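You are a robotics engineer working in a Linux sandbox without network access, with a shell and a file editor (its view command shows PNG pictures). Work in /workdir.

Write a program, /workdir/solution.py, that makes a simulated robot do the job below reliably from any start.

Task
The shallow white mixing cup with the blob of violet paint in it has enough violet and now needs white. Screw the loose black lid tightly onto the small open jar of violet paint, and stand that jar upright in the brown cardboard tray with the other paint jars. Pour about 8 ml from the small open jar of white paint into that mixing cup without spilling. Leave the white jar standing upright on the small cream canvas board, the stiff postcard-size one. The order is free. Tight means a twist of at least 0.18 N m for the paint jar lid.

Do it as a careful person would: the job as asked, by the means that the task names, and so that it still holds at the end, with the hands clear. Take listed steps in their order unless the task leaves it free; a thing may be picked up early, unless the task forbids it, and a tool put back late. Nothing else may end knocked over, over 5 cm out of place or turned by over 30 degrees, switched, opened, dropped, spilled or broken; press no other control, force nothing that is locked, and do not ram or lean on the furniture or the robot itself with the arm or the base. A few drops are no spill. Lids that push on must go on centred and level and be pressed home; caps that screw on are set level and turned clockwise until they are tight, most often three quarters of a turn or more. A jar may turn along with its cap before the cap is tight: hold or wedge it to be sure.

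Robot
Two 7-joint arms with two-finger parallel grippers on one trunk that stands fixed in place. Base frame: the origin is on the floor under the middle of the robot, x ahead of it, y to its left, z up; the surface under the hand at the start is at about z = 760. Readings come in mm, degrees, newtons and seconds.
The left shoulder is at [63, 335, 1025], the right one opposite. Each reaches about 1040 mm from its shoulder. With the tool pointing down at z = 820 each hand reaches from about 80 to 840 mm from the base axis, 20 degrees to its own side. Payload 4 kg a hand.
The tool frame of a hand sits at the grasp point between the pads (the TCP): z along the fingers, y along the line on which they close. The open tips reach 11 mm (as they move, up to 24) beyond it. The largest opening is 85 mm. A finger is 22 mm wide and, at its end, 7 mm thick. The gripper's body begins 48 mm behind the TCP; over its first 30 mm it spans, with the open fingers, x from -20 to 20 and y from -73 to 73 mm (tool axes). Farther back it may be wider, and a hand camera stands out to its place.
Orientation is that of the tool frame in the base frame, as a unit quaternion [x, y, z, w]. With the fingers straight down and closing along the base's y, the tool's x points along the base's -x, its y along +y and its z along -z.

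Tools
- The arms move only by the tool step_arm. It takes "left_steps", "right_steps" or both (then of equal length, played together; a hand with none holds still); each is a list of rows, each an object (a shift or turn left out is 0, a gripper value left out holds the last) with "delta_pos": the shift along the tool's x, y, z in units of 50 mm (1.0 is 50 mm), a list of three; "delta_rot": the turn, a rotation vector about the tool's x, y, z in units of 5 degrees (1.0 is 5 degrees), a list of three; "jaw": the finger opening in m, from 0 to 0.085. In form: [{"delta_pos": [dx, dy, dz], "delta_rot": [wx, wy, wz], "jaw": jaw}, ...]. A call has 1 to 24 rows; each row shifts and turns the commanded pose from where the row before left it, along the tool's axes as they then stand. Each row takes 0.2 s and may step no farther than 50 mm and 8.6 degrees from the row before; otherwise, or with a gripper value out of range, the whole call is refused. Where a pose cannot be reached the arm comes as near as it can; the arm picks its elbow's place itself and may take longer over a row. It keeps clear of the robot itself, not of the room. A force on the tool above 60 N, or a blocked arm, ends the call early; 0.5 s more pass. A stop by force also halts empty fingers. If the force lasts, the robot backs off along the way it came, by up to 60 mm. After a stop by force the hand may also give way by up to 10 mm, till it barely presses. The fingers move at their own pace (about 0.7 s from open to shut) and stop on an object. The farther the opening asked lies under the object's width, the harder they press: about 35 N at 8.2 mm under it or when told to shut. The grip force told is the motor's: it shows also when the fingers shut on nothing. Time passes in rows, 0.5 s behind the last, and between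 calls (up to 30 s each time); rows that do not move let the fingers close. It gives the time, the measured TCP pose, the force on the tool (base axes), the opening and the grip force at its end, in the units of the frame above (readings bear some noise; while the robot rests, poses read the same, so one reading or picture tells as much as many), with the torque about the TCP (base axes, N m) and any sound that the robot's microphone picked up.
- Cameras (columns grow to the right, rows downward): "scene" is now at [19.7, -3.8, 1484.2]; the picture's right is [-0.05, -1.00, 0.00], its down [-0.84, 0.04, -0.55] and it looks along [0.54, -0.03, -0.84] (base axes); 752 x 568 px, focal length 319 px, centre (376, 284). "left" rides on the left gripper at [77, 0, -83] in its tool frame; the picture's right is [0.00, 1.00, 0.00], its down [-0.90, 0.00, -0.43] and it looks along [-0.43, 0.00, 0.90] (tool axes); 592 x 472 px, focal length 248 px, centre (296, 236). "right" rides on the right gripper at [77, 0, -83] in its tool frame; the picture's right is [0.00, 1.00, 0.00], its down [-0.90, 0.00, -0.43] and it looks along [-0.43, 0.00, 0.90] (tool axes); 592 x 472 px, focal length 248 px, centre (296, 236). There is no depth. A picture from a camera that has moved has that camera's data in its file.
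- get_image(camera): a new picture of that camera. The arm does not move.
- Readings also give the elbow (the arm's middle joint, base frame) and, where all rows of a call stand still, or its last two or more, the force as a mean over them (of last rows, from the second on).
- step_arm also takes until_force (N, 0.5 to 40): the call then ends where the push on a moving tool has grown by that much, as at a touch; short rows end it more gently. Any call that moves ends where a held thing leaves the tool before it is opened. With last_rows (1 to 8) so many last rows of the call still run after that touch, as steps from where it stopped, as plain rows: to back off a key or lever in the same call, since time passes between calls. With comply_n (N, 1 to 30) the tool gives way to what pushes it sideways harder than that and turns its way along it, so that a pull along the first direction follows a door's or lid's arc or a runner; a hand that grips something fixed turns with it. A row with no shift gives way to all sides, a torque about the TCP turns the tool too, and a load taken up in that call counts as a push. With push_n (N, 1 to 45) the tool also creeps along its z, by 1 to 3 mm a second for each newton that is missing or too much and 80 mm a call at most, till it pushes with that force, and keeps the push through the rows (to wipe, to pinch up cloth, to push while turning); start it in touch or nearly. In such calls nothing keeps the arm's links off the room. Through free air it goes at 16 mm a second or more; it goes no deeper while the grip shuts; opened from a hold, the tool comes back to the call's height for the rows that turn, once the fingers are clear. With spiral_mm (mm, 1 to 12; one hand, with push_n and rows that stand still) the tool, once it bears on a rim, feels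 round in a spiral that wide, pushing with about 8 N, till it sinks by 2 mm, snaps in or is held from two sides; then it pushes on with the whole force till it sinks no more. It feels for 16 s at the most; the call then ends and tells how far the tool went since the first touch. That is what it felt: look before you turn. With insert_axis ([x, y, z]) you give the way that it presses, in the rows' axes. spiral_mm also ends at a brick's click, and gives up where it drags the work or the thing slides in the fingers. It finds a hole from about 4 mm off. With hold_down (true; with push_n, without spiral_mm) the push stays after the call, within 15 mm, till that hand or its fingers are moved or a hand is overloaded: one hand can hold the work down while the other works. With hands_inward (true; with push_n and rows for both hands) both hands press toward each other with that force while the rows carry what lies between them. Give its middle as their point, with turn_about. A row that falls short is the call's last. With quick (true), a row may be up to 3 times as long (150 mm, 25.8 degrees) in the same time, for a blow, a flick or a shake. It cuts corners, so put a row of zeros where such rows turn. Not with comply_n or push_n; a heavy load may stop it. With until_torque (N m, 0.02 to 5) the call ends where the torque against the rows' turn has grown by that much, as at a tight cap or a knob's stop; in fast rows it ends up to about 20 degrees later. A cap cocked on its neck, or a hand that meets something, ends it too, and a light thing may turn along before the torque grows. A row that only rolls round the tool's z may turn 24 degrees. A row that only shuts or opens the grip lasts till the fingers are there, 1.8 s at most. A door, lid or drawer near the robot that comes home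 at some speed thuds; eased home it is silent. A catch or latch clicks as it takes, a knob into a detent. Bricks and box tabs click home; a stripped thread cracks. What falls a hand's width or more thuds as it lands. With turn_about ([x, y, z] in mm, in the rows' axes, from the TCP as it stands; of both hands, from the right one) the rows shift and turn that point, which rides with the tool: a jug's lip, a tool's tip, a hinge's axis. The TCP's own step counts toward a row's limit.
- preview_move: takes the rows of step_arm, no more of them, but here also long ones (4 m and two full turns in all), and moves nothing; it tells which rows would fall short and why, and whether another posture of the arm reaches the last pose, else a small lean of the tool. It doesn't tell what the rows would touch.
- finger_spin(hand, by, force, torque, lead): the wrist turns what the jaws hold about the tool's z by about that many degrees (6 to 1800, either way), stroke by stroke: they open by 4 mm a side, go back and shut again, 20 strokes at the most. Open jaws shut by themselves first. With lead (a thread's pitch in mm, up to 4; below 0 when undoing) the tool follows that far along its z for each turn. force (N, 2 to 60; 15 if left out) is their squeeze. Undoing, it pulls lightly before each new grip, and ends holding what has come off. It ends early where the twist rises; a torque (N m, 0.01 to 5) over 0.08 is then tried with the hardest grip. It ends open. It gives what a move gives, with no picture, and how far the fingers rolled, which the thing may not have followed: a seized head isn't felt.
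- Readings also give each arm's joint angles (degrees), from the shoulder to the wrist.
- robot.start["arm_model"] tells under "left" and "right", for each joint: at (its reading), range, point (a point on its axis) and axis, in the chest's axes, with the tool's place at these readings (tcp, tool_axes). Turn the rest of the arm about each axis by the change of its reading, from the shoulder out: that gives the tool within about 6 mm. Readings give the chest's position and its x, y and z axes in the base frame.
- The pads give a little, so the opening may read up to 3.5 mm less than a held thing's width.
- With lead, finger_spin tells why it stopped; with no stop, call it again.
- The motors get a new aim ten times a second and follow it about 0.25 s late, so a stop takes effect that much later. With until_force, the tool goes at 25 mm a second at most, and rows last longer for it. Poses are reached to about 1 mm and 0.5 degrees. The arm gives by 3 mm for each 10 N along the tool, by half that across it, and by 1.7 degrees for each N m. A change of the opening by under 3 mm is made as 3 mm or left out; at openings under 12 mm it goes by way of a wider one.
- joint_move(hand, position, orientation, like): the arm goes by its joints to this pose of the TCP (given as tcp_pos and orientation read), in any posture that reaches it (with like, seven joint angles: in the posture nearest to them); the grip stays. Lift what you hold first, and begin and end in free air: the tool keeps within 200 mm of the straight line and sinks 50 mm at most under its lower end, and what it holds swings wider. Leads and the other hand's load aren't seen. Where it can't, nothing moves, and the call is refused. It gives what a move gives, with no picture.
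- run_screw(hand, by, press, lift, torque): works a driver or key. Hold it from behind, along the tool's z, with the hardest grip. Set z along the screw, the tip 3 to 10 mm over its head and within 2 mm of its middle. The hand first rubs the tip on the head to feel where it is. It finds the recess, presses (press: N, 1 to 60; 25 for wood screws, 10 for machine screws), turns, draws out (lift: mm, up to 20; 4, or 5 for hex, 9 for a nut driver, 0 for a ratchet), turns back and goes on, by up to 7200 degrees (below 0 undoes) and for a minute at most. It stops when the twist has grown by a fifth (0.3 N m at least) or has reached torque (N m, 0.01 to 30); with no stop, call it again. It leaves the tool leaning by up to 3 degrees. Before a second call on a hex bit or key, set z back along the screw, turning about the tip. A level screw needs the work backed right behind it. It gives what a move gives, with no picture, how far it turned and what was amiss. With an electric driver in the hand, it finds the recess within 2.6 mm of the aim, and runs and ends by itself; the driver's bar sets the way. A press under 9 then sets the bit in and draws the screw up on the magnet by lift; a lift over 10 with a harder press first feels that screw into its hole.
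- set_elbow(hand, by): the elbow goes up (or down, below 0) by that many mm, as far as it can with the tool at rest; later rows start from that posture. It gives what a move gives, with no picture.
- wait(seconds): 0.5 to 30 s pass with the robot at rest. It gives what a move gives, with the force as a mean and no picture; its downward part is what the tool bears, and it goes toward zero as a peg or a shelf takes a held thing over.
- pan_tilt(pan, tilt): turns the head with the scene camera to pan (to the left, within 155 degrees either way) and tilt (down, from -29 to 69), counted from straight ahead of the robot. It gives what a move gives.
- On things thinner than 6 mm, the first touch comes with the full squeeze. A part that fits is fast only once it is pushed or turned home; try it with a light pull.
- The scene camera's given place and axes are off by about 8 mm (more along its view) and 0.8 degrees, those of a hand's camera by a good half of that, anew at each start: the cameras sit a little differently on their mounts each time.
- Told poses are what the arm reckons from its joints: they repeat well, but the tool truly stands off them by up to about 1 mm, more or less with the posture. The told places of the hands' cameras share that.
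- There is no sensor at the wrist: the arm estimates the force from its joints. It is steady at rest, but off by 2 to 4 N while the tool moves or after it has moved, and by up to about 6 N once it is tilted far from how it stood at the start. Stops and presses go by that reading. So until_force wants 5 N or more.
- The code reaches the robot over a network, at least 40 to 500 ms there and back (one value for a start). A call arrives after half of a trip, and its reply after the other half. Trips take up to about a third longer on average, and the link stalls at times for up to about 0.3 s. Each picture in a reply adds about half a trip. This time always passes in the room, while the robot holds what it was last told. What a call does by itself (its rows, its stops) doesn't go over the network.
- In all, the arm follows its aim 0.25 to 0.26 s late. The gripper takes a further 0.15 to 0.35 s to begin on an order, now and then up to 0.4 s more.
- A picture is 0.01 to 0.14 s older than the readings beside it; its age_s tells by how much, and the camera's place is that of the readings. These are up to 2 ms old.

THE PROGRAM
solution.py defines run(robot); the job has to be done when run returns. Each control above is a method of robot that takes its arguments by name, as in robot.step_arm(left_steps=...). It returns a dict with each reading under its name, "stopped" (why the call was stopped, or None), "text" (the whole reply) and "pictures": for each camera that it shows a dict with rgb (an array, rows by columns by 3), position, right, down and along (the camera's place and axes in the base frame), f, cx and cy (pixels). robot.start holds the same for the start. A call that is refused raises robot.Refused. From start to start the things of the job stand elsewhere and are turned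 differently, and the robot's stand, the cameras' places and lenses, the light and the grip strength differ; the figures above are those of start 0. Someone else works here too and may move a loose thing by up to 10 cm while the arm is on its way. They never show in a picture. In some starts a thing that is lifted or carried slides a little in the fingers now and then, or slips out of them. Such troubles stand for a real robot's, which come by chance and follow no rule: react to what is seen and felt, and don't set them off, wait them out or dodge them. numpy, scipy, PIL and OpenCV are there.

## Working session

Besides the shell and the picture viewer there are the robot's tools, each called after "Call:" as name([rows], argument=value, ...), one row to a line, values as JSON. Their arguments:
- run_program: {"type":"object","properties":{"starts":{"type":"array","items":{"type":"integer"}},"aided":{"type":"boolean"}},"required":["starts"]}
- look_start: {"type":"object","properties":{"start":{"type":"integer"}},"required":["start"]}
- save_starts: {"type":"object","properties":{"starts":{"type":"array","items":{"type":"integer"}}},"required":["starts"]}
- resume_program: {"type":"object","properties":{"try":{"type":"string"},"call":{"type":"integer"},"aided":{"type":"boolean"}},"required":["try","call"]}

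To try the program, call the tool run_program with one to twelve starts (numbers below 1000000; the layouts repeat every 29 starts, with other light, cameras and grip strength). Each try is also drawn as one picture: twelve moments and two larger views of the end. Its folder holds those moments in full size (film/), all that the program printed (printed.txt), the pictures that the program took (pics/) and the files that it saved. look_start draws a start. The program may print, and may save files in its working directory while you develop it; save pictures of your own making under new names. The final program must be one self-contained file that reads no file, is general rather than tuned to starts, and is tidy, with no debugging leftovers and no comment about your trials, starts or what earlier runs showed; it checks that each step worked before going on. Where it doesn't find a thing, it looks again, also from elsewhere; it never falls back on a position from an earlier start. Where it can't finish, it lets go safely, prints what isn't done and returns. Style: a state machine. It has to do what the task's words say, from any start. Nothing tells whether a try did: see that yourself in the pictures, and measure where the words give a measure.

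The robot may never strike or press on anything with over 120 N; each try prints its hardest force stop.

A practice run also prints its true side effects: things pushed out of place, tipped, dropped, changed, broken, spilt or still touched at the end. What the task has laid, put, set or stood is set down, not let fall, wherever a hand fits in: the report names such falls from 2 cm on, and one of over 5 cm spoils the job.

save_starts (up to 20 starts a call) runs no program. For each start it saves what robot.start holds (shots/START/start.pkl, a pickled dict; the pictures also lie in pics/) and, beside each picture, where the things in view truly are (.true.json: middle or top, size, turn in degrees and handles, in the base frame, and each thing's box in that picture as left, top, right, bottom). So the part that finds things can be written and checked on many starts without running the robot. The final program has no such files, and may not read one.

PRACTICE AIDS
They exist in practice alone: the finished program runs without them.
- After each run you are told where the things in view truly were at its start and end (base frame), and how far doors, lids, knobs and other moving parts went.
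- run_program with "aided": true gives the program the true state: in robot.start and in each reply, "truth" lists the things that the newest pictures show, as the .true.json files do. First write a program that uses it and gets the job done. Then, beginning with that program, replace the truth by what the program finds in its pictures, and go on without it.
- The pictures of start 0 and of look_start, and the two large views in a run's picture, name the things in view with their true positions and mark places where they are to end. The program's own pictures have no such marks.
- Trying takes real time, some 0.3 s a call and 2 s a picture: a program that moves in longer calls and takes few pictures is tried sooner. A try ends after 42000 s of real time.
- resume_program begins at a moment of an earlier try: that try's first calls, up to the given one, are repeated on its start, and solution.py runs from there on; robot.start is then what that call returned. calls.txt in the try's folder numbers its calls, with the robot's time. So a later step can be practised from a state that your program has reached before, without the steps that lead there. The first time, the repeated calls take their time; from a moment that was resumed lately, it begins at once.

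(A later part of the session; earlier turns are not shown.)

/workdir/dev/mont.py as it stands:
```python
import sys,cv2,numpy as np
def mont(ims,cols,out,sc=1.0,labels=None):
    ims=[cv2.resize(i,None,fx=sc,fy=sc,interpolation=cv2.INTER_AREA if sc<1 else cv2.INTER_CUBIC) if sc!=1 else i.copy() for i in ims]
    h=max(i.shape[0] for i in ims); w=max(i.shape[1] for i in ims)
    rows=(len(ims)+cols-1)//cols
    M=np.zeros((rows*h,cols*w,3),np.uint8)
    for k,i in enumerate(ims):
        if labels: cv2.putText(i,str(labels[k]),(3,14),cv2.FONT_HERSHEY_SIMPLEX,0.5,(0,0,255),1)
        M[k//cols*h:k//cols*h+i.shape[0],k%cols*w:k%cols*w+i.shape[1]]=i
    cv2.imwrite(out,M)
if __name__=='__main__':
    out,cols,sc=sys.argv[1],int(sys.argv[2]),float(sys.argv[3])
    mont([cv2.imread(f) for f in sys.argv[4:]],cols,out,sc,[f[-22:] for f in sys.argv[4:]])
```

```bash
cd /workdir && cat src/e_body.py; cat dev/harness.py dev/build.sh
```

```text
# ----------------------------------------------------------------------------- the robot

def gripper_blocks(opening):
    """Corner points, in the tool frame, of blocks that cover the gripper."""
    def block(x, y, z):
        return np.array(np.meshgrid(x, y, z)).reshape(3, -1).T

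    tip, half = tip_depth(opening), opening / 2
    side = [block((-12.5, 12.5), (half - 1, half + 14), (tip + 1, tip - 40)),
            np.vstack([block((-20, 20), (half, half + 33), (tip - 38, tip - 50)),
                       block((-20, 20), (8, 70), (-56,))])]
    return side + [b * (1, -1, 1) for b in side] + [block((-20, 14), (-40, 40), (-47, -60))]


class Body:
    """The robot's controls in terms of stances, and what each hand holds."""

    def __init__(self, robot):
        self.robot = robot
        self.state = robot.start
        self.arms = {hand: Arm(robot.start, hand) for hand in HANDS}
        self.grip = dict.fromkeys(HANDS, BARE)
        self.holds = dict.fromkeys(HANDS)
        self.told_mount = {}
        for hand in HANDS:
            place, axes = self.pose(hand)
            camera = told_camera(robot.start["pictures"][hand])
            self.told_mount[hand] = (camera[0] - place) @ axes, axes.T @ camera[1]
        self.mount = dict(self.told_mount)

    def call(self, control, **arguments):
        try:
            reply = getattr(self.robot, control)(**arguments)
        except self.robot.Refused as refusal:
            raise Setback(f"{control} was refused: {refusal}") from refusal
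        if "left_tcp_pos" in reply:
            self.state = reply
        return reply

    def reading(self, hand, name):
        return np.array(self.state[f"{hand}_{name}"], float)

    def pose(self, hand):
        axes = Rotation.from_quat(self.reading(hand, "orientation")).as_matrix()
        return self.reading(hand, "tcp_pos"), axes

    def posture(self, hand):
        return np.radians(self.reading(hand, "joint angles"))

    def stance(self, hand):
        return stance_of(self.pose(hand), self.grip[hand])

    def width(self, hand):
        return float(self.reading(hand, "gripper_width"))

    def play(self, hand, rows, **options):
        """Run rows; True if the stop that the options ask for ended them."""
        for first in range(0, len(rows), 24):
            stopped = self.call("step_arm", **{f"{hand}_steps": rows[first:first + 24]},
                                **options)["stopped"]
            if self.holds[hand] and self.width(hand) < 21:
                kind, self.holds[hand] = self.holds[hand], None
                raise Setback(f"the {NAMES[kind]} slipped out of the {hand} hand")
            if stopped and not options:
                raise Setback(f"the {hand} hand was stopped: {stopped}")
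            if stopped:
                return True
        return False

    def rows(self, hand, path, pace, turn):
        """Rows that take the grip's foot along straight lines through these stances."""
        grip, (place, axes) = self.grip[hand], self.pose(hand)
        rows = []
        for stance in np.reshape(path, (-1, 5)):
            end_place, end_axes = pose_of(stance, grip)
            foot, first_axes = place + axes @ grip.foot, axes
            shift, spin = end_place + end_axes @ grip.foot - foot, turn_between(axes, end_axes)
            count = int(max(length(shift) / pace, np.degrees(length(spin)) / turn)) + 1
            for step in range(1, count + 1):
                next_axes = turned(spin * step / count) @ first_axes
                next_place = foot + shift * step / count - next_axes @ grip.foot
                rows.append({"delta_pos": ((next_place - place) @ axes / 50).tolist(),
                             "delta_rot": (np.degrees(spin / count) @ axes / 5).tolist()})
                place, axes = next_place, next_axes
        return rows

    def move(self, hand, path, pace=36.0, turn=7.0, **options):
        """Go through the stances; True if a touch that the options ask for ended it."""
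        if self.play(hand, self.rows(hand, path, pace, turn), **options):
            return True
        if length(self.stance(hand)[:3] - np.reshape(path, (-1, 5))[-1, :3]) > 14:
            raise Setback(f"the {hand} hand fell short of its aim")
        return False

    def touch(self, hand, stance, pace):
        """Go down toward a stance; True if the hand or its load met something on the way."""
        stopped = self.play(hand, self.rows(hand, stance, pace, 5.0), until_force=7.0)
        return stopped or self.stance(hand)[2] > stance[2] + 3.5

    def settle(self, hand, stance, within=0.6):
        """Go to a stance, and correct what is left once the arm is at rest."""
        self.play(hand, self.rows(hand, stance, 20.0, 5.0) + [{}])
        for _ in range(3):
            if length(self.stance(hand)[:3] - stance[:3]) < within:
                break
            self.play(hand, self.rows(hand, stance, 20.0, 5.0) + [{}])

    def set_opening(self, hand, opening):
        self.play(hand, [{"jaw": min(opening, BARE.opening) / 1000}, {}])

    def let_go(self, hand, opening):
        self.holds[hand] = None
        self.set_opening(hand, opening)

    def withdraw(self, hand):
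        """Rise clear of what stands between the fingers, and on to the height for travel."""
        stance, grip = self.stance(hand), self.grip[hand]
        if self.pose(hand)[0][2] < TABLE + TRAVEL_HEIGHT - 20:
            clear = raised(stance, np.clip(TABLE + 90 - self.pose(hand)[0][2], 0, 45))
            self.play(hand, self.rows(hand, clear, 15.0, 5.0))
            self.play(hand, self.rows(hand, hovering(clear, grip), 36.0, 7.0))

    def enter(self, hand, plan):
        """Go by the joints to where the plan begins."""
        self.grip[hand] = plan.grip
        place, axes = pose_of(hovering(plan.ways[0][0], plan.grip), plan.grip)
        reply = self.call("joint_move", hand=hand, position=place.tolist(),
                          orientation=Rotation.from_matrix(axes).as_quat().tolist(),
                          like=np.degrees(plan.posture).tolist())
        if reply["stopped"]:
            raise Setback(f"the {hand} arm was stopped: {reply['stopped']}")

    def photograph(self, hand):
        """A picture from a hand's camera, the tool's pose at that time, and what hides things."""
        picture = self.call("get_image", camera=hand)["pictures"][hand]
        camera, mount = told_camera(picture), self.told_mount[hand]
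        axes = camera[1] @ mount[1].T
        pose = camera[0] - axes @ mount[0], axes
        hidden = [pose[0] + block @ axes.T for block in gripper_blocks(self.width(hand))]
        if self.holds[hand]:
            grip, corners = self.grip[hand], ROUND[self.holds[hand]]
            rim = heading(np.arange(0.0, 360.0, 30.0)) * (corners[:, 0].max() + 3)
            solid = np.vstack([rim, rim + (corners[-1, 1] + 2) * UP]) @ tool_axes(0.0, grip.lean)
            hidden.append(pose[0] + (grip.foot + solid) @ axes.T)
        place, axes = self.pose(OTHER[hand])
        blocks = gripper_blocks(self.width(OTHER[hand]))
        blocks.append(np.array(np.meshgrid((-45, 45), (-65, 65), (-56, -350))).reshape(3, -1).T)
        return picture, pose, hidden + [place + block @ axes.T for block in blocks]

    def view(self, hand, photo=None):
        picture, (place, axes), hidden = photo or self.photograph(hand)
        mount = self.mount[hand]
        return View(picture, (place + axes @ mount[0], axes @ mount[1]), hidden)




# ======================= development harness (not part of the final program)
import pickle as _pk, time as _time, traceback as _tb, sys as _sys
_LOG = open('log.txt', 'w')
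_N = dict(upturned='paint jar lid', tray='paint tray', cup='mixing cup', board='postcard-size canvas board', violet='violet paint jar', capped='violet paint jar', lid='paint jar lid', white='white paint jar')
class _D: n = 0; truth = []; state = ''; job = None; t0 = _time.time(); all = {}
def _log(*a):
    print(*[np.round(x, 1).tolist() if isinstance(x, np.ndarray) else round(float(x), 2) if isinstance(x, (float, np.floating)) else x for x in a], file=_LOG, flush=True)
def _true(kind, near=None):
    c = [np.array(t.get('centre', t.get('top'))) for t in _D.all.values() if t['name'] == _N[kind]]
    if kind in ('lid', 'upturned'): c = [x for x in c if x[2] < 790] or c
    if not c: return None
    return min(c, key=lambda x: length(x[:2] - near[:2])) if near is not None else c[0]
def _held(body, h, tr):
    kind = body.holds[h]
    if not kind or not tr: return []
    g = body.grip[h]; P, R = body.pose(h); mid = P + R @ (g.foot + (5 if kind in ('lid', 'upturned') else 19) * UP @ tool_axes(0.0, g.lean))
    c = [t for t in tr if t['name'] == _N[kind] and 'centre' in t]
    if not c: return []
    t = min(c, key=lambda t: length(np.array(t['centre']) - mid))
    return ['HELD', kind, (np.array(t['centre']) - mid) @ R @ tool_axes(0.0, g.lean).T, t.get('tilt')]
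_print = print; _seen = Counter()
def print(*a, **k):
    if 'file' not in k:
        _seen[str(a)] += 1
        if _seen[str(a)] > 2: return
    _print(*a, **k)
_call = Body.call
def _wcall(self, control, **k):
    r = _call(self, control, **k)
    tr = r.get('truth')
    if control == 'get_image' and tr:
        _D.truth = tr
        for t in tr:
            if t['name'] != 'paint jar lid' or t['centre'][0] < 690 or t['centre'][2] < 785: _D.all[t['name']] = t
    if control != 'get_image':
        h = k.get('hand') or ('right' if 'right_steps' in k else 'left')
        ex = [l[:150] for l in r['text'].split('\n') if not l.startswith(('left_', 'right_', 'left j', 'right j', 'chest', 'head', 'time'))]
        o = {a: b for a, b in k.items() if a not in ('hand', 'left_steps', 'right_steps', 'position', 'orientation', 'like')}
        _log('   .', r['time'], control[:5], h[0], len(k.get(h + '_steps', [])), o or '', self.stance(h), 'w', self.width(h), r[h + '_gripper_force'], 'F', r[h + '_ft_force'], 'Tz', r['left_ft_torque'][2], r['right_ft_torque'][2], 'q', np.round(r[h + '_joint angles']).astype(int).tolist(), *_held(self, h, tr), *ex)
    return r
Body.call = _wcall
_photo = Body.photograph
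def _wphoto(self, hand):
    p = _photo(self, hand); _D.n += 1
    pic = dict(p[0]); pic['png'] = cv2.imencode('.png', np.ascontiguousarray(pic.pop('rgb')))[1]
    _pk.dump(dict(pic=pic, pose=p[1], hidden=p[2], hand=hand, mount=self.mount[hand], told=self.told_mount[hand], truth=_D.truth, all=dict(_D.all), known=dict(_D.job.known), stance=self.stance(hand), grip=tuple(self.grip[hand]), holds=dict(self.holds), state=_D.state, time=self.state['time']), open(f'v{_D.n:03d}_{_D.state}.pkl', 'wb'))
    _log('  pic', _D.n, hand, *[(t['name'][:6], t['centre'], t['yaw'], t['tilt']) for t in _D.truth if t['name'] == _N.get(self.holds[hand])][:0 if self.holds[hand] == 'lid' else 1])
    return p
Body.photograph = _wphoto
_find = find
def find(views, kind, known, near=None, within=0.0):
    t = _time.time(); f = _find(views, kind, known, near, within); T = _true(kind, f)
    _log('  find', kind, within, f, 'ERR' if T is not None else '', (f[:2] - T[:2] if f is not None else T) if T is not None else '', f'{_time.time() - t:.1f}s')
    return f
_plan = Planner.plan
def _wplan(self, stops, grip, load=None, start=None):
    t = _time.time(); p = _plan(self, stops, grip, load, start)
    _log('  plan', grip.lean, load, *(['NONE'] if p is None else ['cost', p.cost, *[w[0] for w in p.ways], np.array(p.heights), '' if p.posture is None else np.degrees(p.posture).round()]), f'{_time.time() - t:.1f}s')
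    return p
Planner.plan = _wplan
def _wrapfn(name):
    f = globals()[name]
    def w(*a, **k):
        r = f(*a, **k); _log('  ' + name, *(r if isinstance(r, tuple) else [r])); return r
    globals()[name] = w
for _n in ('lid_in_hand', 'mouth_of_jar') + tuple(globals().get('_EXTRA', ())): _wrapfn(_n)
def _wrapstate(name):
    f = getattr(Job, name)
    def w(self):
        _D.state = name; _log('STATE', name, self.body.state['time'], f'real {_time.time() - _D.t0:.0f}')
        try: r = f(self)
        except Setback as e: _log('SETBACK', e); raise
        if name == 'survey': _pk.dump(dict(mount=self.body.mount, known=self.known, clutter=self.clutter, paper=self.paper, lids=self.tray_jars, start={k: v for k, v in self.body.robot.start.items() if k != 'pictures'}), open(f'survey{self.surveys}.pkl', 'wb'))
        if name in globals().get('_STOP_AFTER', ()): return None
        return r
    setattr(Job, name, w)
for _n in ('survey', 'recover', 'finish', 'hold_jar', 'shift_jar', 'take_lid', 'seat_lid', 'reach_for_lid', 'screw_lid', 'take_capped', 'stow_capped', 'take_white', 'pour', 'place_white', 'turn_lid_over', 'bring_lid_near', 'loosen_lid', 'inspect'):
    if hasattr(Job, _n): _wrapstate(_n)
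def run(robot):
    _D.job = Job(robot)
    _D.job.done |= set(globals().get('_DONE', ()))
    try: _D.job.run()
    except Exception: _log(_tb.format_exc()); print(_tb.format_exc()[-600:])
    _log('END', _D.job.done, dict(_D.job.setbacks), f'real {_time.time() - _D.t0:.0f}')
#!/bin/bash
# build.sh [python lines for the harness] ; build.sh final
cd /workdir
cat src/[a-z]_*.py > dev/prog.py
if [ "$1" = final ]; then cp dev/prog.py solution.py; else (cat dev/prog.py; echo; echo "$1"; cat dev/harness.py) > solution.py; fi
python3 -m py_compile solution.py && wc -l dev/prog.py
```

```bash
cd /workdir && cat src/f_job.py
```

```text
# ------------------------------------------------------------------------------- the job

HOLD_GRIP = make_grip(66.0, 14.8, 17.5, 50.0)
SHIFT_GRIPS = [make_grip(45.0, 19.0, 13.5, 50.0), make_grip(60.0, 18.0, 13.5, 50.0)]
LID_GRIP = make_grip(0.0, 0.0, tip_depth(29.0) + 2.5, 45.0)
LID_SIDE_GRIP = make_grip(55.0, 15.8, 14.4, 45.0)
LID_EDGE_GRIP = make_grip(55.0, 14.5, 19.3, 38.0)
STOW_GRIPS = [make_grip(45.0, 26.0, 15.0, 44.0), make_grip(52.0, 30.0, 15.0, 44.0),
              make_grip(58.0, 39.0, 16.5, 44.0)]
POUR_GRIPS = [make_grip(62.0, 18.0, 13.5, 50.0), make_grip(52.0, 18.0, 13.5, 50.0)]
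FLOORS = {"tray": 2.0, "board": 4.0}

SURVEY = np.array([(377, 200, 287, 180, 0), (540, 230, 270, 90, 0), (730, 150, 250, 0, 22)], float)
SURVEY_SHIFTS = np.array([(0, 0, 0, 0, 0), (40, -40, -30, -20, 0), (-20, 70, 20, 15, 0)], float)
SPOTS = grid((340, -200), (640, 260), 20.0).reshape(-1, 2)  # where a thing may be set aside
PARKING = np.array([380.0, 500.0])
MIRROR = {"left": np.ones(5), "right": np.array([1, -1, 1, -1, 1.0])}

CAPPING_REACH = 675.0  # how far from its shoulder the left hand works fingers-down
OVER_MOUTH = 96.0  # height of the lid from which the jar's mouth shows beside it
STROKE = 56.0  # the turn of one stroke on the lid; more would meet the hand that holds the jar
STROKE_TIPS = 35.0  # height of the fingertips in these strokes
STOP_TORQUE = 0.42  # N m; well over what is asked, since the reading is noisy
FIRM_TWIST = 0.24  # N m; what counts as tight where the fingers slip before that stop
LEAST_TURN = 180.0  # a lid that sticks sooner sits cocked

WANTED_ML = 8.0
LIP = np.array([12.0, 0.0, 38.0])  # ahead of the jar's foot and above it

MOST_SETBACKS = 7


def pouring(cup, azimuth, tilt, grip):
    """Stances that keep the tilted jar's lip over the middle of the cup."""
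    ahead, angle = heading(azimuth), np.radians(tilt)
    forward = 5.0 - LIP[0] * np.cos(angle) - LIP[2] * np.sin(angle)
    height = 48.0 + LIP[0] * np.sin(angle) + LIP[2] * np.maximum(-np.cos(angle), 0) - 5 * np.maximum(np.cos(angle), 0)
    return stances(cup[:2] + ahead[..., :2] * np.asarray(forward)[..., None], height, azimuth, grip.lean - tilt)


class Job:
    """The state machine: each state is a method that gives the next state."""

    def __init__(self, robot):
        self.body = Body(robot)
        self.known = {}
        self.clutter = np.zeros(CELLS.shape[:2])
        self.paper = np.zeros(CELLS.shape[:2], bool)
        self.tray_jars = np.zeros((0, 2))
        self.other_jars = None
        self.done = set()
        self.part = "violet"
        self.setbacks = Counter()
        self.surveys = 0
        self.hand = None
        self.holder_azimuth = 0.0
        self.lid_turn = 0.0
        self.must_shift = False

    def run(self):
        state = self.survey
        while state:
            try:
                state = state()
            except Setback as setback:
                print(f"Setback: {setback}.")
                self.setbacks[self.part] += 1
                state = self.recover if sum(self.setbacks.values()) < 3 * MOST_SETBACKS else None
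        self.report()

    def report(self):
        steps = {"tight": "screwing the lid tight", "stowed": "standing the violet jar in the tray",
                 "poured": "pouring the white paint", "placed": "standing the white jar on the board"}
        missing = [text for step, text in steps.items() if step not in self.done]
        print("Not done: " + ", ".join(missing) + "." if missing else "The job is done.")

    # What the program knows of the table.

    def heights(self, without=()):
        heights = self.clutter.copy()

        def stamp(region, height):
            heights[region] = np.maximum(heights[region], height)

        for kind, place in self.known.items():
            if kind in without:
                continue
            beyond = beyond_edge(kind, place, CELLS)
            if kind == "tray":
                stamp(abs(beyond + 2) < 4, BOXES[kind][2])
                for lid in place[:2] + self.tray_jars @ box_axes(place):
                    stamp(length(CELLS - lid) < 15, 42.0)
            else:
                stamp(beyond < 1, BOXES[kind][2] if kind in BOXES else ROUND[kind][-1, 1])
        return heights

    def planner(self, hand, without=()):
        body, other = self.body, OTHER[hand]
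        heights = self.heights(without)
        place, axes = body.pose(other)
        if body.holds[other]:
            for ball in hand_balls(body.width(other)):
                centre = place + axes @ ball[:3]
                under = length(CELLS - centre[:2]) < ball[3]
                heights[under] = np.maximum(heights[under], 20 * np.ceil((centre[2] + ball[3] - TABLE) / 20))
        limbs = np.vstack([body.arms[other].balls(body.posture(other)), place - 50 * axes[:, 2]])
        return Planner(body.arms[hand], body.posture(hand), Room(heights), limbs)

    def choose(self, hands, kind, grips, stops_for):
        """The best hand and plan to take a thing up and go on through the stops for its grip."""
        options = []
        for hand in hands:
            planner = self.planner(hand, without=[kind, "board"])
            for grip in grips:
                stops = [around(self.known[kind], 0.0, grip.lean)] + stops_for(grip)
                plan = planner.plan(stops, grip, kind)
                options += [(hand, plan)] if plan else []
                if plan and plan.cost < 3:
                    break
        if not options:
            raise Setback(f"there is no clear way to handle the {NAMES[kind]}")
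        return min(options, key=lambda option: option[1].cost)

    def onward(self, hand, stops):
        """The best plan for a hand to go on with what it holds."""
        body, kind = self.body, self.body.holds[hand]
        planner = self.planner(hand, without=[kind, "board"])
        plan = planner.plan(stops, body.grip[hand], kind, body.stance(hand))
        if not plan:
            raise Setback(f"there is no clear way on with the {NAMES[kind]}")
        return plan

    def sight(self, hand, target=None):
        """Look at a thing once more; True if it, or another thing in view, has been moved."""
        view, moved = self.body.view(hand), False
        for kind, before in self.known.items():
            footprint = CELLS[beyond_edge(kind, before, CELLS) < -7]
            gone = view.share("bare", footprint).mean() > (0.06 if kind in BOXES else 0.4)
            if kind in self.body.holds.values() or not (gone or kind == target):
                continue
            place = find([view], kind, self.known, before, 135.0)
            if place is None:
                raise Setback(f"the {NAMES[kind]} is not where it was")
            place[2:] -= 180 * np.round((place[2:] - before[2:]) / 180)
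            far = length(place[:2] - before[:2]) + 1.5 * length(place[2:] - before[2:]) > 12
            if far or kind in ROUND:
                self.known[kind] = place
            moved |= far
        return moved

    def spot_costs(self, kind, near):
        """What speaks against setting a thing aside on each of the spots."""
        room = Room(self.heights(without=[kind])).distance(at_height(SPOTS, 0))
        on_paper = grown(self.paper, 9)[cell_of(SPOTS)]
        return penalty(room - 16, 45) + length(SPOTS - near[:2]) / 200 + on_paper

    # Moves that several states share.

    def go_near(self, hand, stance, leeway):
        """Take the empty hand to a stance, give or take that azimuth; False if it can't go."""
        turns = np.arange(-leeway, leeway + 1, 15.0)
        ways = stance + np.outer(turns, (0, 0, 0, 1, 0))
        plan = self.planner(hand).plan([Stop(ways[:, None], abs(turns) / leeway)], BARE)
        if plan:
            self.body.enter(hand, plan)
        return bool(plan)

    def park(self, hand):
        """Take a hand out of the other one's way."""
        body, spot = self.body, PARKING * MIRROR[hand][:2]
        body.withdraw(hand)
        if length(body.pose(hand)[0][:2] - spot) > 20:
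            self.go_near(hand, stances(spot, 270.0, body.stance(hand)[3], 0.0), 180.0)

    def take(self, hand, kind, plan):
        """Grip a thing as planned; False if it has been moved and needs a new plan."""
        body, aim = self.body, plan.ways[0][0].copy()
        over = ROUND[kind][-1, 1] + 8
        body.enter(hand, plan)
        body.set_opening(hand, plan.grip.opening)
        for _ in range(2):
            if self.sight(hand, kind):
                body.withdraw(hand)
                return False
            aim[:2] = self.known[kind]
            body.settle(hand, raised(aim, over), 1.0)
        if body.touch(hand, aim, 5.0) and body.stance(hand)[2] > 3.5:
            raise Setback(f"the fingers met something beside the {NAMES[kind]}")
        body.settle(hand, aim)
        self.close_on(hand, kind)
        return True

    def close_on(self, hand, kind):
        self.body.set_opening(hand, 0.0)
        if not 27 < self.body.width(hand) < 34:
            raise Setback(f"the fingers did not get hold of the {NAMES[kind]}")
        self.body.holds[hand] = kind

    def carry(self, hand, stance, height):
        """Take what the hand holds up to that height, and across to above the stance."""
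        here = self.body.stance(hand)
        self.body.move(hand, raised(here, height - here[2]), pace=12.0)
        self.body.move(hand, raised(stance, height - stance[2]), pace=24.0, turn=6.0)

    def lower(self, hand, stance, leeway=25.0):
        """Lower what the hand holds until it stands, up to the leeway sooner if it has slid."""
        body, kind = self.body, self.body.holds[hand]
        body.settle(hand, raised(stance, body.stance(hand)[2] - stance[2]), 1.5)
        touched = body.stance(hand)[2] > stance[2] + 18 and body.touch(hand, raised(stance, 12), 4.0)
        touched = touched or body.touch(hand, raised(stance, -10), 1.5)
        if not touched or body.stance(hand)[2] > stance[2] + leeway:
            raise Setback(f"the {NAMES[kind]} did not come to stand where it should")

    def put(self, hand, stance, leeway=25.0):
        """Set down what the hand holds, and leave it."""
        body = self.body
        self.lower(hand, stance, leeway)
        self.known[body.holds[hand]] = body.stance(hand)[:2]
        body.let_go(hand, body.grip[hand].opening)
        body.withdraw(hand)

    def deliver(self, hand, target, stop_for):
        """Carry what the hand holds over a target, following that if it is moved; the way on."""
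        grip = self.body.grip[hand]
        for _ in range(4):
            plan = self.onward(hand, [lookout(self.known[target], grip), stop_for(grip)])
            planned_for = self.known[target]
            self.carry(hand, plan.ways[0][0], plan.heights[0])
            if self.sight(hand, target):
                continue
            way = plan.ways[1] + np.r_[self.known[target][:2] - planned_for[:2], 0, 0, 0]
            self.carry(hand, way[0], plan.heights[1])
            if not self.sight(hand):
                return way
        raise Setback(f"the {NAMES[target]} does not stay in its place")

    # States: looking, deciding, and starting afresh.

    def survey(self):
        """Photograph the table with each hand in turn, from other places each time."""
        body, views = self.body, []
        for hand in HANDS:
            body.withdraw(hand)
            body.set_opening(hand, BARE.opening)
        for hand in HANDS:
            self.park(OTHER[hand])
            poses = (SURVEY + SURVEY_SHIFTS[self.surveys % len(SURVEY_SHIFTS)]) * MIRROR[hand]
            photos = [body.photograph(hand) for pose in poses if self.go_near(hand, pose, 15.0)]
            if not self.surveys:
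                pictures = [body.robot.start["pictures"][hand]] + [photo[0] for photo in photos]
                body.mount[hand] = calibrate_mount(pictures, body.told_mount[hand])
            views += [body.view(hand, photo) for photo in photos]
        self.surveys += 1
        if not views:
            raise Setback("the arms cannot look over the table")
        self.take_stock(views)
        return self.decide

    def take_stock(self, views):
        known = {}
        for kind in ("tray", "cup", "board", "violet", "white", "capped", "lid", "upturned"):
            open_jar = "tight" not in self.done and "capped" not in known
            wanted = {"violet": open_jar, "lid": open_jar, "upturned": open_jar and "lid" not in known,
                      "capped": "violet" not in known and "stowed" not in self.done}
            place = find(views, kind, known) if wanted.get(kind, True) else None
            if place is not None:
                known[kind] = place
        self.known = known
        self.clutter, self.paper = clutter_heights(views, known)
        if "tray" in known:
            self.tray_jars = jars_in_tray(views, known["tray"])
            if "tight" not in self.done:
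                self.other_jars = len(self.tray_jars)
            elif "capped" not in known and len(self.tray_jars) > self.other_jars:
                self.done.add("stowed")

    def decide(self):
        """Go on with the first part of the job that is not done and not given up."""
        if "stowed" not in self.done and self.setbacks["violet"] < MOST_SETBACKS:
            self.part = "violet"
            if "tight" in self.done:
                state, needs = self.take_capped, ["capped", "tray"]
            elif "capped" in self.known:
                state, needs = self.hold_jar, ["tray"]
            elif "upturned" in self.known:
                state, needs = self.turn_lid_over, []
            else:
                state, needs = self.bring_lid_near, ["violet", "lid", "tray"]
        elif "placed" not in self.done and self.setbacks["white"] < MOST_SETBACKS:
            self.part = "white"
            state, needs = self.take_white, ["white", "board"] + ["cup"] * ("poured" not in self.done)
        else:
            return self.finish
        for kind in needs:
                raise Setback(f"the {NAMES[kind]} is not to be seen")
        return state

    def recover(self):
        """Put down what is held, clear the hands, and look again."""
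        body = self.body
        for hand in HANDS:
            kind, grip = body.holds[hand], body.grip[hand]
            if kind and body.stance(hand)[2] > 5:
                costs = self.spot_costs(kind, body.stance(hand))
                plan = self.onward(hand, [around(SPOTS, 0.0, grip.lean, costs)])
                self.carry(hand, plan.ways[0][0], plan.heights[0])
                self.put(hand, plan.ways[0][0], 40.0)
            body.let_go(hand, max(body.width(hand), 44.0))
            body.withdraw(hand)
        return self.survey

    def finish(self):
        for hand in HANDS:
            self.body.withdraw(hand)

    # States: the lid and the violet jar.

    def move_lid(self, kind, leans):
        """Take the lid from the side to where the left hand reaches well; the hand and stance."""
        from_left = length(SPOTS - self.body.arms["left"].points[1, :2])
        costs = self.spot_costs(kind, self.known[kind]) + penalty(CAPPING_REACH - 30 - from_left, 40)
        if "violet" in self.known:
            costs = costs + penalty(length(SPOTS - self.known["violet"]), 160)
        for hand in HANDS:
            self.park(hand)
        while True:
            hand, plan = self.choose(HANDS, kind, [LID_SIDE_GRIP],
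                                     lambda _: [around(SPOTS, 0.0, leans, costs)])
            if self.take(hand, kind, plan):
                self.carry(hand, plan.ways[1][0], plan.heights[1])
                return hand, plan.ways[1][0]

    def bring_lid_near(self):
        """Move the lid if the left hand cannot take it from above where it lies."""
        self.park("right")
        plan = self.planner("left", ["lid"]).plan([around(self.known["lid"], 0.0, 0.0)], LID_GRIP)
        if not plan or plan.cost > 5:
            self.put(*self.move_lid("lid", [LID_SIDE_GRIP.lean]))
        return self.hold_jar

    def turn_lid_over(self):
        """Tip the upturned lid onto its edge, take it anew, and tip it onto its open side."""
        body, lean, (radius, thick) = self.body, LID_SIDE_GRIP.lean, LID.max(0)
        hand, stance = self.move_lid("upturned", [lean, lean - 90])
        tipped_stance = stance - (0, 0, 0, 0, 90)
        body.move(hand, raised(stance, 20))
        body.grip[hand] = tipped(LID_SIDE_GRIP, thick / 2, radius)
        body.move(hand, raised(tipped_stance, 15))
        self.lower(hand, tipped_stance - (0, 0, 0, 0, 4))
        stance[:2] = body.stance(hand)[:2]
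        body.let_go(hand, LID_EDGE_GRIP.opening)
        body.move(hand, raised(tipped_stance, 12), pace=6.0)
        body.grip[hand] = LID_EDGE_GRIP
        body.move(hand, raised(stance, 12))
        body.settle(hand, stance)
        self.close_on(hand, "lid")
        body.move(hand, raised(stance, 15), pace=8.0)
        body.grip[hand] = tipped(LID_EDGE_GRIP, radius, thick / 2)
        body.move(hand, raised(tipped_stance, 20))
        del self.known["upturned"]
        self.put(hand, tipped_stance)
        self.sight(hand, "lid")
        return self.decide

    def hold_costs(self, spots, room):
        """What speaks against holding the jar at each of these spots while it is capped."""
        pose = pose_of(stances(spots[:, None], 0.0, AZIMUTHS[17:31], HOLD_GRIP.lean), HOLD_GRIP)
        shoulders = {hand: self.body.arms[hand].points[1] for hand in HANDS}
        reach = length(pose[0] - WRIST * pose[1][..., 2] - shoulders["right"])
        costs = (penalty(room.clearance(pose, hand_balls(HOLD_GRIP.opening)), 18)
                 + penalty(np.minimum(reach - 290, 720 - reach), 40)).min(1)
        return np.where(length(spots - shoulders["left"][:2]) < CAPPING_REACH, costs, np.inf)

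    def hold_jar(self):
        kind = "capped" if "capped" in self.known else "violet"
        self.park("left")
        planner = self.planner("right", without=[kind])
        stop = around(self.known[kind], 0.0, HOLD_GRIP.lean)
        sideways = np.where(abs(AZIMUTHS - 55) < 75, 0.0, np.inf)
        plan = planner.plan([stop._replace(costs=sideways)], HOLD_GRIP)
        if self.must_shift or not plan or self.hold_costs(self.known[kind][None], planner.room)[0] > 1:
            return self.shift_jar
        if not self.take("right", kind, plan):
            return self.hold_jar
        self.holder_azimuth = plan.ways[0][0, 3]
        return self.take_lid if kind == "violet" else self.reach_for_lid

    def shift_jar(self):
        """Stand the jar where both hands have room to work on it."""
        kind = "capped" if "capped" in self.known else "violet"
        from_left = length(SPOTS - self.body.arms["left"].points[1, :2])
        costs = (self.spot_costs(kind, self.known[kind])
                 + self.hold_costs(SPOTS, Room(self.heights(without=[kind])))
                 + penalty(CAPPING_REACH - from_left, 30) + penalty(length(SPOTS - self.known[kind]), 40))
        _, plan = self.choose(["right"], kind, SHIFT_GRIPS,
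                              lambda grip: [around(SPOTS, 0.0, grip.lean, costs)])
        if self.take("right", kind, plan):
            self.carry("right", plan.ways[1][0], plan.heights[1])
            self.put("right", plan.ways[1][0])
            self.must_shift = False
        return self.hold_jar

    def stroke_stop(self, height):
        azimuths = self.holder_azimuth + np.array([0.5, -0.5]) * STROKE
        return Stop(stances(self.body.stance("right"), height, azimuths, 0.0)[None], np.zeros(1))

    def take_lid(self):
        self.must_shift = True
        _, plan = self.choose(["left"], "lid", [LID_GRIP], lambda _: [self.stroke_stop(OVER_MOUTH)])
        self.must_shift = False
        if not self.take("left", "lid", plan):
            return self.take_lid
        grip = self.body.grip["left"]
        self.body.grip["left"] = grip._replace(foot=grip.foot + self.body.stance("left")[2] * UP)
        self.carry("left", plan.ways[1][0], plan.heights[1])
        return self.seat_lid

    def seat_lid(self):
        """Line the lid up with the jar's mouth by eye, and feel it home over the neck."""
        body, rim = self.body, JAR[-1, 1]
        for _ in range(6):
            above = self.stroke_stop(OVER_MOUTH).ways[0, 0]
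            body.settle("left", above)
            picture, (place, axes), _ = body.photograph("left")
            view, grip = body.view("left", (picture, (place, axes), [])), body.grip["left"]
            foot = place + axes @ grip.foot
            foot[:2] = lid_in_hand(view, foot, axes)
            body.grip["left"] = grip._replace(foot=(foot - place) @ axes)
            aim = stances(mouth_of_jar(view, above[:2]), rim + 2.5, above[3], 0.0)
            body.settle("left", aim, 0.5)
            body.play("left", [{}, {}], push_n=8.0, spiral_mm=4.0)
            here = body.stance("left")
            if here[2] < rim - 3 and length(here[:2] - aim[:2]) < 5:
                self.lid_turn = 0.0
                return self.screw_lid
            body.move("left", raised(here, 10), pace=5.0)
        raise Setback("the lid does not go over the jar's neck")

    def reach_for_lid(self):
        """Bring the left hand to a lid that is on the jar but not known to be tight."""
        body = self.body
        plan = self.planner("left").plan([self.stroke_stop(OVER_MOUTH)], LID_GRIP)
        if not plan:
            self.must_shift = True
            raise Setback("the left hand cannot get at the lid")
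        body.enter("left", plan)
        body.set_opening("left", LID_GRIP.opening)
        aim = self.stroke_stop(STROKE_TIPS - 4).ways[0, 0]
        body.settle("left", raised(aim, 20))
        if body.touch("left", aim, 3.0):
            raise Setback("the fingers met something beside the lid")
        body.set_opening("left", 0.0)
        return self.screw_lid

    def twist(self):
        """The torque about the vertical between the two hands."""
        return (self.body.reading("left", "ft_torque")[2] - self.body.reading("right", "ft_torque")[2]) / 2

    def screw_lid(self):
        """Turn the lid stroke by stroke until three strokes running end against a firm twist."""
        body = self.body
        body.holds["left"] = None
        self.known.pop("lid", None)
        grip = body.grip["left"]
        centre = body.stance("left")
        body.grip["left"] = grip._replace(foot=np.r_[grip.foot[:2], tip_depth(29.0)])
        start = stances(centre, STROKE_TIPS, self.holder_azimuth + STROKE / 2, 0.0)
        firm = 0
        for stroke in range(20):
            if not 27 < body.width("left") < 32:
                raise Setback("the fingers have lost the lid")
            press = {"push_n": 5.0} if stroke == 0 else {}
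            rows = body.rows("left", body.stance("left") - (0, 0, 0, STROKE, 0), 20.0, 4.1)
            stopped = body.play("left", rows, until_torque=STOP_TORQUE, **press)
            self.lid_turn += (start[3] - body.stance("left")[3] + 180) % 360 - 180
            body.call("wait", seconds=0.5)
            loaded, gripped = self.twist(), body.width("left") > 27
            body.set_opening("left", 38.0)
            firm = firm + 1 if gripped and (stopped or loaded - self.twist() > FIRM_TWIST) else 0
            if firm == 3:
                break
            body.settle("left", start, 1.2)
            body.set_opening("left", 0.0)
        else:
            raise Setback("the lid does not get tight")
        self.done.add("tight")
        self.known.pop("violet", None)
        self.known["capped"] = body.stance("right")[:2]
        body.withdraw("left")
        body.let_go("right", HOLD_GRIP.opening)
        body.withdraw("right")
        return self.decide

    def tray_stop(self, grip):
        tray = self.known["tray"]
        spots = grid(tray[:2] - 110, tray[:2] + 110, 5.0).reshape(-1, 2)
        spots = spots[beyond_edge("tray", tray, spots) < -18]
        room = Room(self.heights(without=["capped"])).distance(at_height(spots, 5))
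        return around(spots, FLOORS["tray"], grip.lean, penalty(room - 15.5, 25))

    def take_capped(self):
        for hand in HANDS:
            self.park(hand)
        self.hand, plan = self.choose(HANDS, "capped", STOW_GRIPS, lambda grip: [
            lookout(self.known["tray"], grip), self.tray_stop(grip)])
        return self.stow_capped if self.take(self.hand, "capped", plan) else self.take_capped

    def stow_capped(self):
        self.put(self.hand, self.deliver(self.hand, "tray", self.tray_stop)[0], 12.0)
        tray, spot = self.known["tray"], self.known.pop("capped")
        spot = (spot - tray[:2]) @ box_axes(tray).T
        lids = jars_in_tray([self.body.view(self.hand)], tray)
        if not np.any(length(lids - spot) < 12):
            raise Setback("the violet jar is not seen standing in the tray")
        self.tray_jars = np.vstack([self.tray_jars, spot])
        self.done.add("stowed")
        return self.decide

    # States: the white jar.

    def cup_stop(self, grip):
        tilts = np.array([0.0, 0.0, 30.0, 60.0, 90.0, 112.0, 90.0, 60.0, 30.0, 0.0])
        ways = pouring(self.known["cup"], AZIMUTHS[:, None], tilts, grip)
        ways[:, 0, :3] += 12 * UP - 65 * heading(AZIMUTHS)
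        return Stop(ways, np.zeros(len(ways)))

    def board_stop(self, grip):
        return around(self.known["board"][:2], FLOORS["board"], grip.lean)

    def take_white(self):
        for hand in HANDS:
            self.park(hand)

        def stops(grip):
            to_cup = [lookout(self.known["cup"], grip), self.cup_stop(grip)]
            to_board = [lookout(self.known["board"], grip), self.board_stop(grip)]
            return to_board if "poured" in self.done else to_cup + to_board

        self.hand, plan = self.choose(HANDS, "white", POUR_GRIPS, stops)
        if not self.take(self.hand, "white", plan):
            return self.take_white
        return self.place_white if "poured" in self.done else self.pour

    def pour(self):
        body, hand, grip = self.body, self.hand, self.body.grip[self.hand]
        body.photograph(hand)
        azimuth = self.deliver(hand, "cup", self.cup_stop)[0, 3]

        def tilt_to(*tilts, turn):
            body.move(hand, pouring(self.known["cup"], azimuth, np.array(tilts, float), grip), 15.0, turn)

        tilt_to(0, 20, 40, turn=6.0)
        body.photograph(hand)
        for tilt in TILTS:
            tilt_to(tilt, turn=3.0)
            body.call("wait", seconds=0.5)
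            body.photograph(hand)
        tilt_to(TILTS[-1] - 12, turn=3.0)
        body.call("wait", seconds=1.0)
        body.photograph(hand)
        tilt_to(60, turn=3.0)
        body.call("wait", seconds=1.0)
        body.photograph(hand)
        tilt_to(40, 20, 0, turn=6.0)
        self.done.add("poured")
        body.move(hand, self.cup_stop(grip).ways[list(AZIMUTHS).index(azimuth), 0], pace=15.0)
        body.photograph(hand)
        return self.place_white

    def place_white(self):
        way = self.deliver(self.hand, "board", self.board_stop)
        self.put(self.hand, way[0])
        self.body.photograph(self.hand)
        self.done.add("placed")
        return self.decide


TILTS = [55, 65, 70, 75, 80, 85, 90, 94, 97]


def run(robot):
    Job(robot).run()
```

```bash
cd /workdir && ls; ls runs; ls runs/012_start17 | head -80; cat dev/off.py dev/pourseq.py dev/crop.py dev/c.sh; cat runs/012_start17/printed.txt | head -30
```

```text
__pycache__
dev
pics
runs
shots
solution.py
src
start0
003_start0
004_start8
005_start37
005_start66
005_start8
006_start13
006_start18
006_start2
007_start13
007_start18
007_start2
008_start9
009_start0
009_start18
009_start9
010_start1
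010_start10
010_start11
010_start12
010_start14
010_start15
010_start16
010_start3
010_start4
010_start5
010_start6
010_start7
011_start0
011_start13
011_start2
011_start22
011_start25
011_start9
012_start0
012_start13
012_start17
012_start19
012_start2
012_start20
012_start22
012_start25
calls.txt
film
film.png
log.txt
pics
printed.txt
solution.py
survey1.pkl
v001_survey.pkl
v002_survey.pkl
v003_survey.pkl
v004_survey.pkl
v005_survey.pkl
v006_survey.pkl
v007_hold_jar.pkl
v008_hold_jar.pkl
v009_take_lid.pkl
v010_take_lid.pkl
v011_seat_lid.pkl
v012_seat_lid.pkl
v013_take_capped.pkl
v014_take_capped.pkl
v015_stow_capped.pkl
v016_stow_capped.pkl
v017_stow_capped.pkl
v018_take_white.pkl
v019_take_white.pkl
v020_pour.pkl
v021_pour.pkl
v022_pour.pkl
v023_pour.pkl
v024_pour.pkl
v025_pour.pkl
v026_pour.pkl
v027_pour.pkl
v028_pour.pkl
v029_pour.pkl
v030_pour.pkl
v031_pour.pkl
v032_pour.pkl
v033_pour.pkl
v034_pour.pkl
v035_pour.pkl
v036_place_white.pkl
v037_place_white.pkl
v038_place_white.pkl
"""offline helpers: exec the program, load logged views"""
import pickle,glob,sys,os,time
sys.path.insert(0,'/workdir/dev')
from mont import mont
os.system('cat /workdir/src/[a-z]_*.py > /workdir/dev/prog.py')
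exec(open('/workdir/dev/prog.py').read())
N=dict(tray='paint tray',cup='mixing cup',board='postcard-size canvas board',violet='violet paint jar',capped='violet paint jar',lid='paint jar lid',white='white paint jar')
def loadv(f,mount=None,hide=True):
    d=pickle.load(open(f,'rb')); d['pic']['rgb']=cv2.imdecode(d['pic']['png'],1)
    if mount is None:
        sv=sorted(glob.glob(os.path.dirname(f)+'/survey*.pkl'))
        mount=pickle.load(open(sv[0],'rb'))['mount'][d['hand']] if sv else d['mount']
    P,R=d['pose']; d['view']=View(d['pic'],(P+R@mount[0],R@mount[1]),d['hidden'] if hide else ()); d['bgr']=np.ascontiguousarray(d['pic']['rgb'][:,:,::-1]); d['file']=f
    return d
def survey_views(run): return [loadv(f) for f in sorted(glob.glob(run+'/v*_survey.pkl'))[:6]]
def true_of(d,kind):
    c=[t for t in d['all'].values() if t['name']==N[kind]]
    if not c: return None
    t=c[0]; p=np.array(t.get('centre',t.get('top')))
    return np.r_[p[:2],t['yaw']] if kind in BOXES else p[:2]
def draw(d,pts,height=0,col=(0,0,255),sc=1,img=None,off=(0,0)):
    img=d['bgr'] if img is None else img
    for u in d['view'].project(at_height(pts,height)).reshape(-1,2):
        cv2.circle(img,tuple(np.clip((u-off+.5)*sc-.5,-99,9999).round().astype(int).tolist()),1 if sc>1 else 0,col,-1)
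def mapimg(h,paper,known={}):
    im=cv2.applyColorMap(np.clip(h*2,0,255).astype(np.uint8),cv2.COLORMAP_JET); im[h==0]=30; im[paper&(h==0)]=140
    for k,p in known.items(): im[abs(beyond_edge(k,p,CELLS))<3]=255
    return np.ascontiguousarray(im[::-1,::-1][:200,30:270])
exec(open('/workdir/dev/off.py').read())
rows=[]
for run in sys.argv[1:]:
    fs=sorted(glob.glob('runs/'+run+'/v*_pour.pkl'))[-15:]; ims=[]
    for f in [fs[k] for k in (0,1,2,4,6,8,10,12,14)]:
        d=loadv(f); v=d['view']; cup=true_of(d,'cup'); u=v.project(at_height(cup,15)); r=int(62*v.focal/((at_height(cup,15)-v.place)@v.axes[:,2]))
        im=cv2.getRectSubPix(d['bgr'],(2*r,2*r),tuple(u.tolist())); im=cv2.resize(im,(220,220),interpolation=cv2.INTER_CUBIC)
        cv2.putText(im,'%d'%round(d['grip'][0]-d['stance'][4]),(3,14),0,.5,(0,0,255),1); ims.append(im)
    rows.append(np.hstack(ims))
cv2.imwrite('/tmp/a.png',np.vstack(rows))
"""crop.py kind run:pic ... -> crops round the true place with colour classes"""
exec(open('/workdir/dev/off.py').read())
kind=sys.argv[1]; ims=[]
for f in sys.argv[2:]:
    g=sorted(glob.glob('/workdir/runs/'+f.split(':')[0]+'/v%03d_*.pkl'%int(f.split(':')[1])))[0]; d=loadv(g); v=d['view']; p=true_of(d,kind)[:2]
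    u=v.project(at_height(p,20)).astype(int); r=50
    def cut(a): return cv2.copyMakeBorder(a,r,r,r,r,0)[u[1]:u[1]+2*r,u[0]:u[0]+2*r]
    m=np.dstack([v.mask['pale'],v.mask['dark'],v.mask['brown']])*200+55*v.mask['seen'][...,None]
    im=cv2.resize(np.vstack([cut(d['bgr']),cut(m.astype(np.uint8))]),None,fx=3,fy=3,interpolation=cv2.INTER_CUBIC)
    draw(d,outline(v,kind,p)[0],0,(0,0,255),3,im,u-r); ims.append(im)
    hsv=cv2.cvtColor(v.rgb,cv2.COLOR_RGB2HSV); print(f,'like',np.round(round_likeness(v,kind,p[None]),2).ravel(),'level',round(v.level,2),'top hsv',v.sample(hsv,p[None],ROUND[kind][-1,1]).round(2))
cv2.imwrite('/tmp/a.png',np.hstack(ims))
c(){ sed -E 's/ q \[[^]]*\]//; s/ Tz [-0-9.]+ [-0-9.]+//; s/step_ //; s/; the commanded pose.*//; s/stopped in row/STOP/; s/the force on the tool changed by as much as was asked/force/' | cut -c1-${1:-190}; }
s(){ n=$(grep -n SETBACK runs/$1/log.txt | sed -n ${2}p | cut -d: -f1); echo "== $1"; sed -n "$((n-$3)),$((n+$4))p" runs/$1/log.txt | c; }
The job is done.
```

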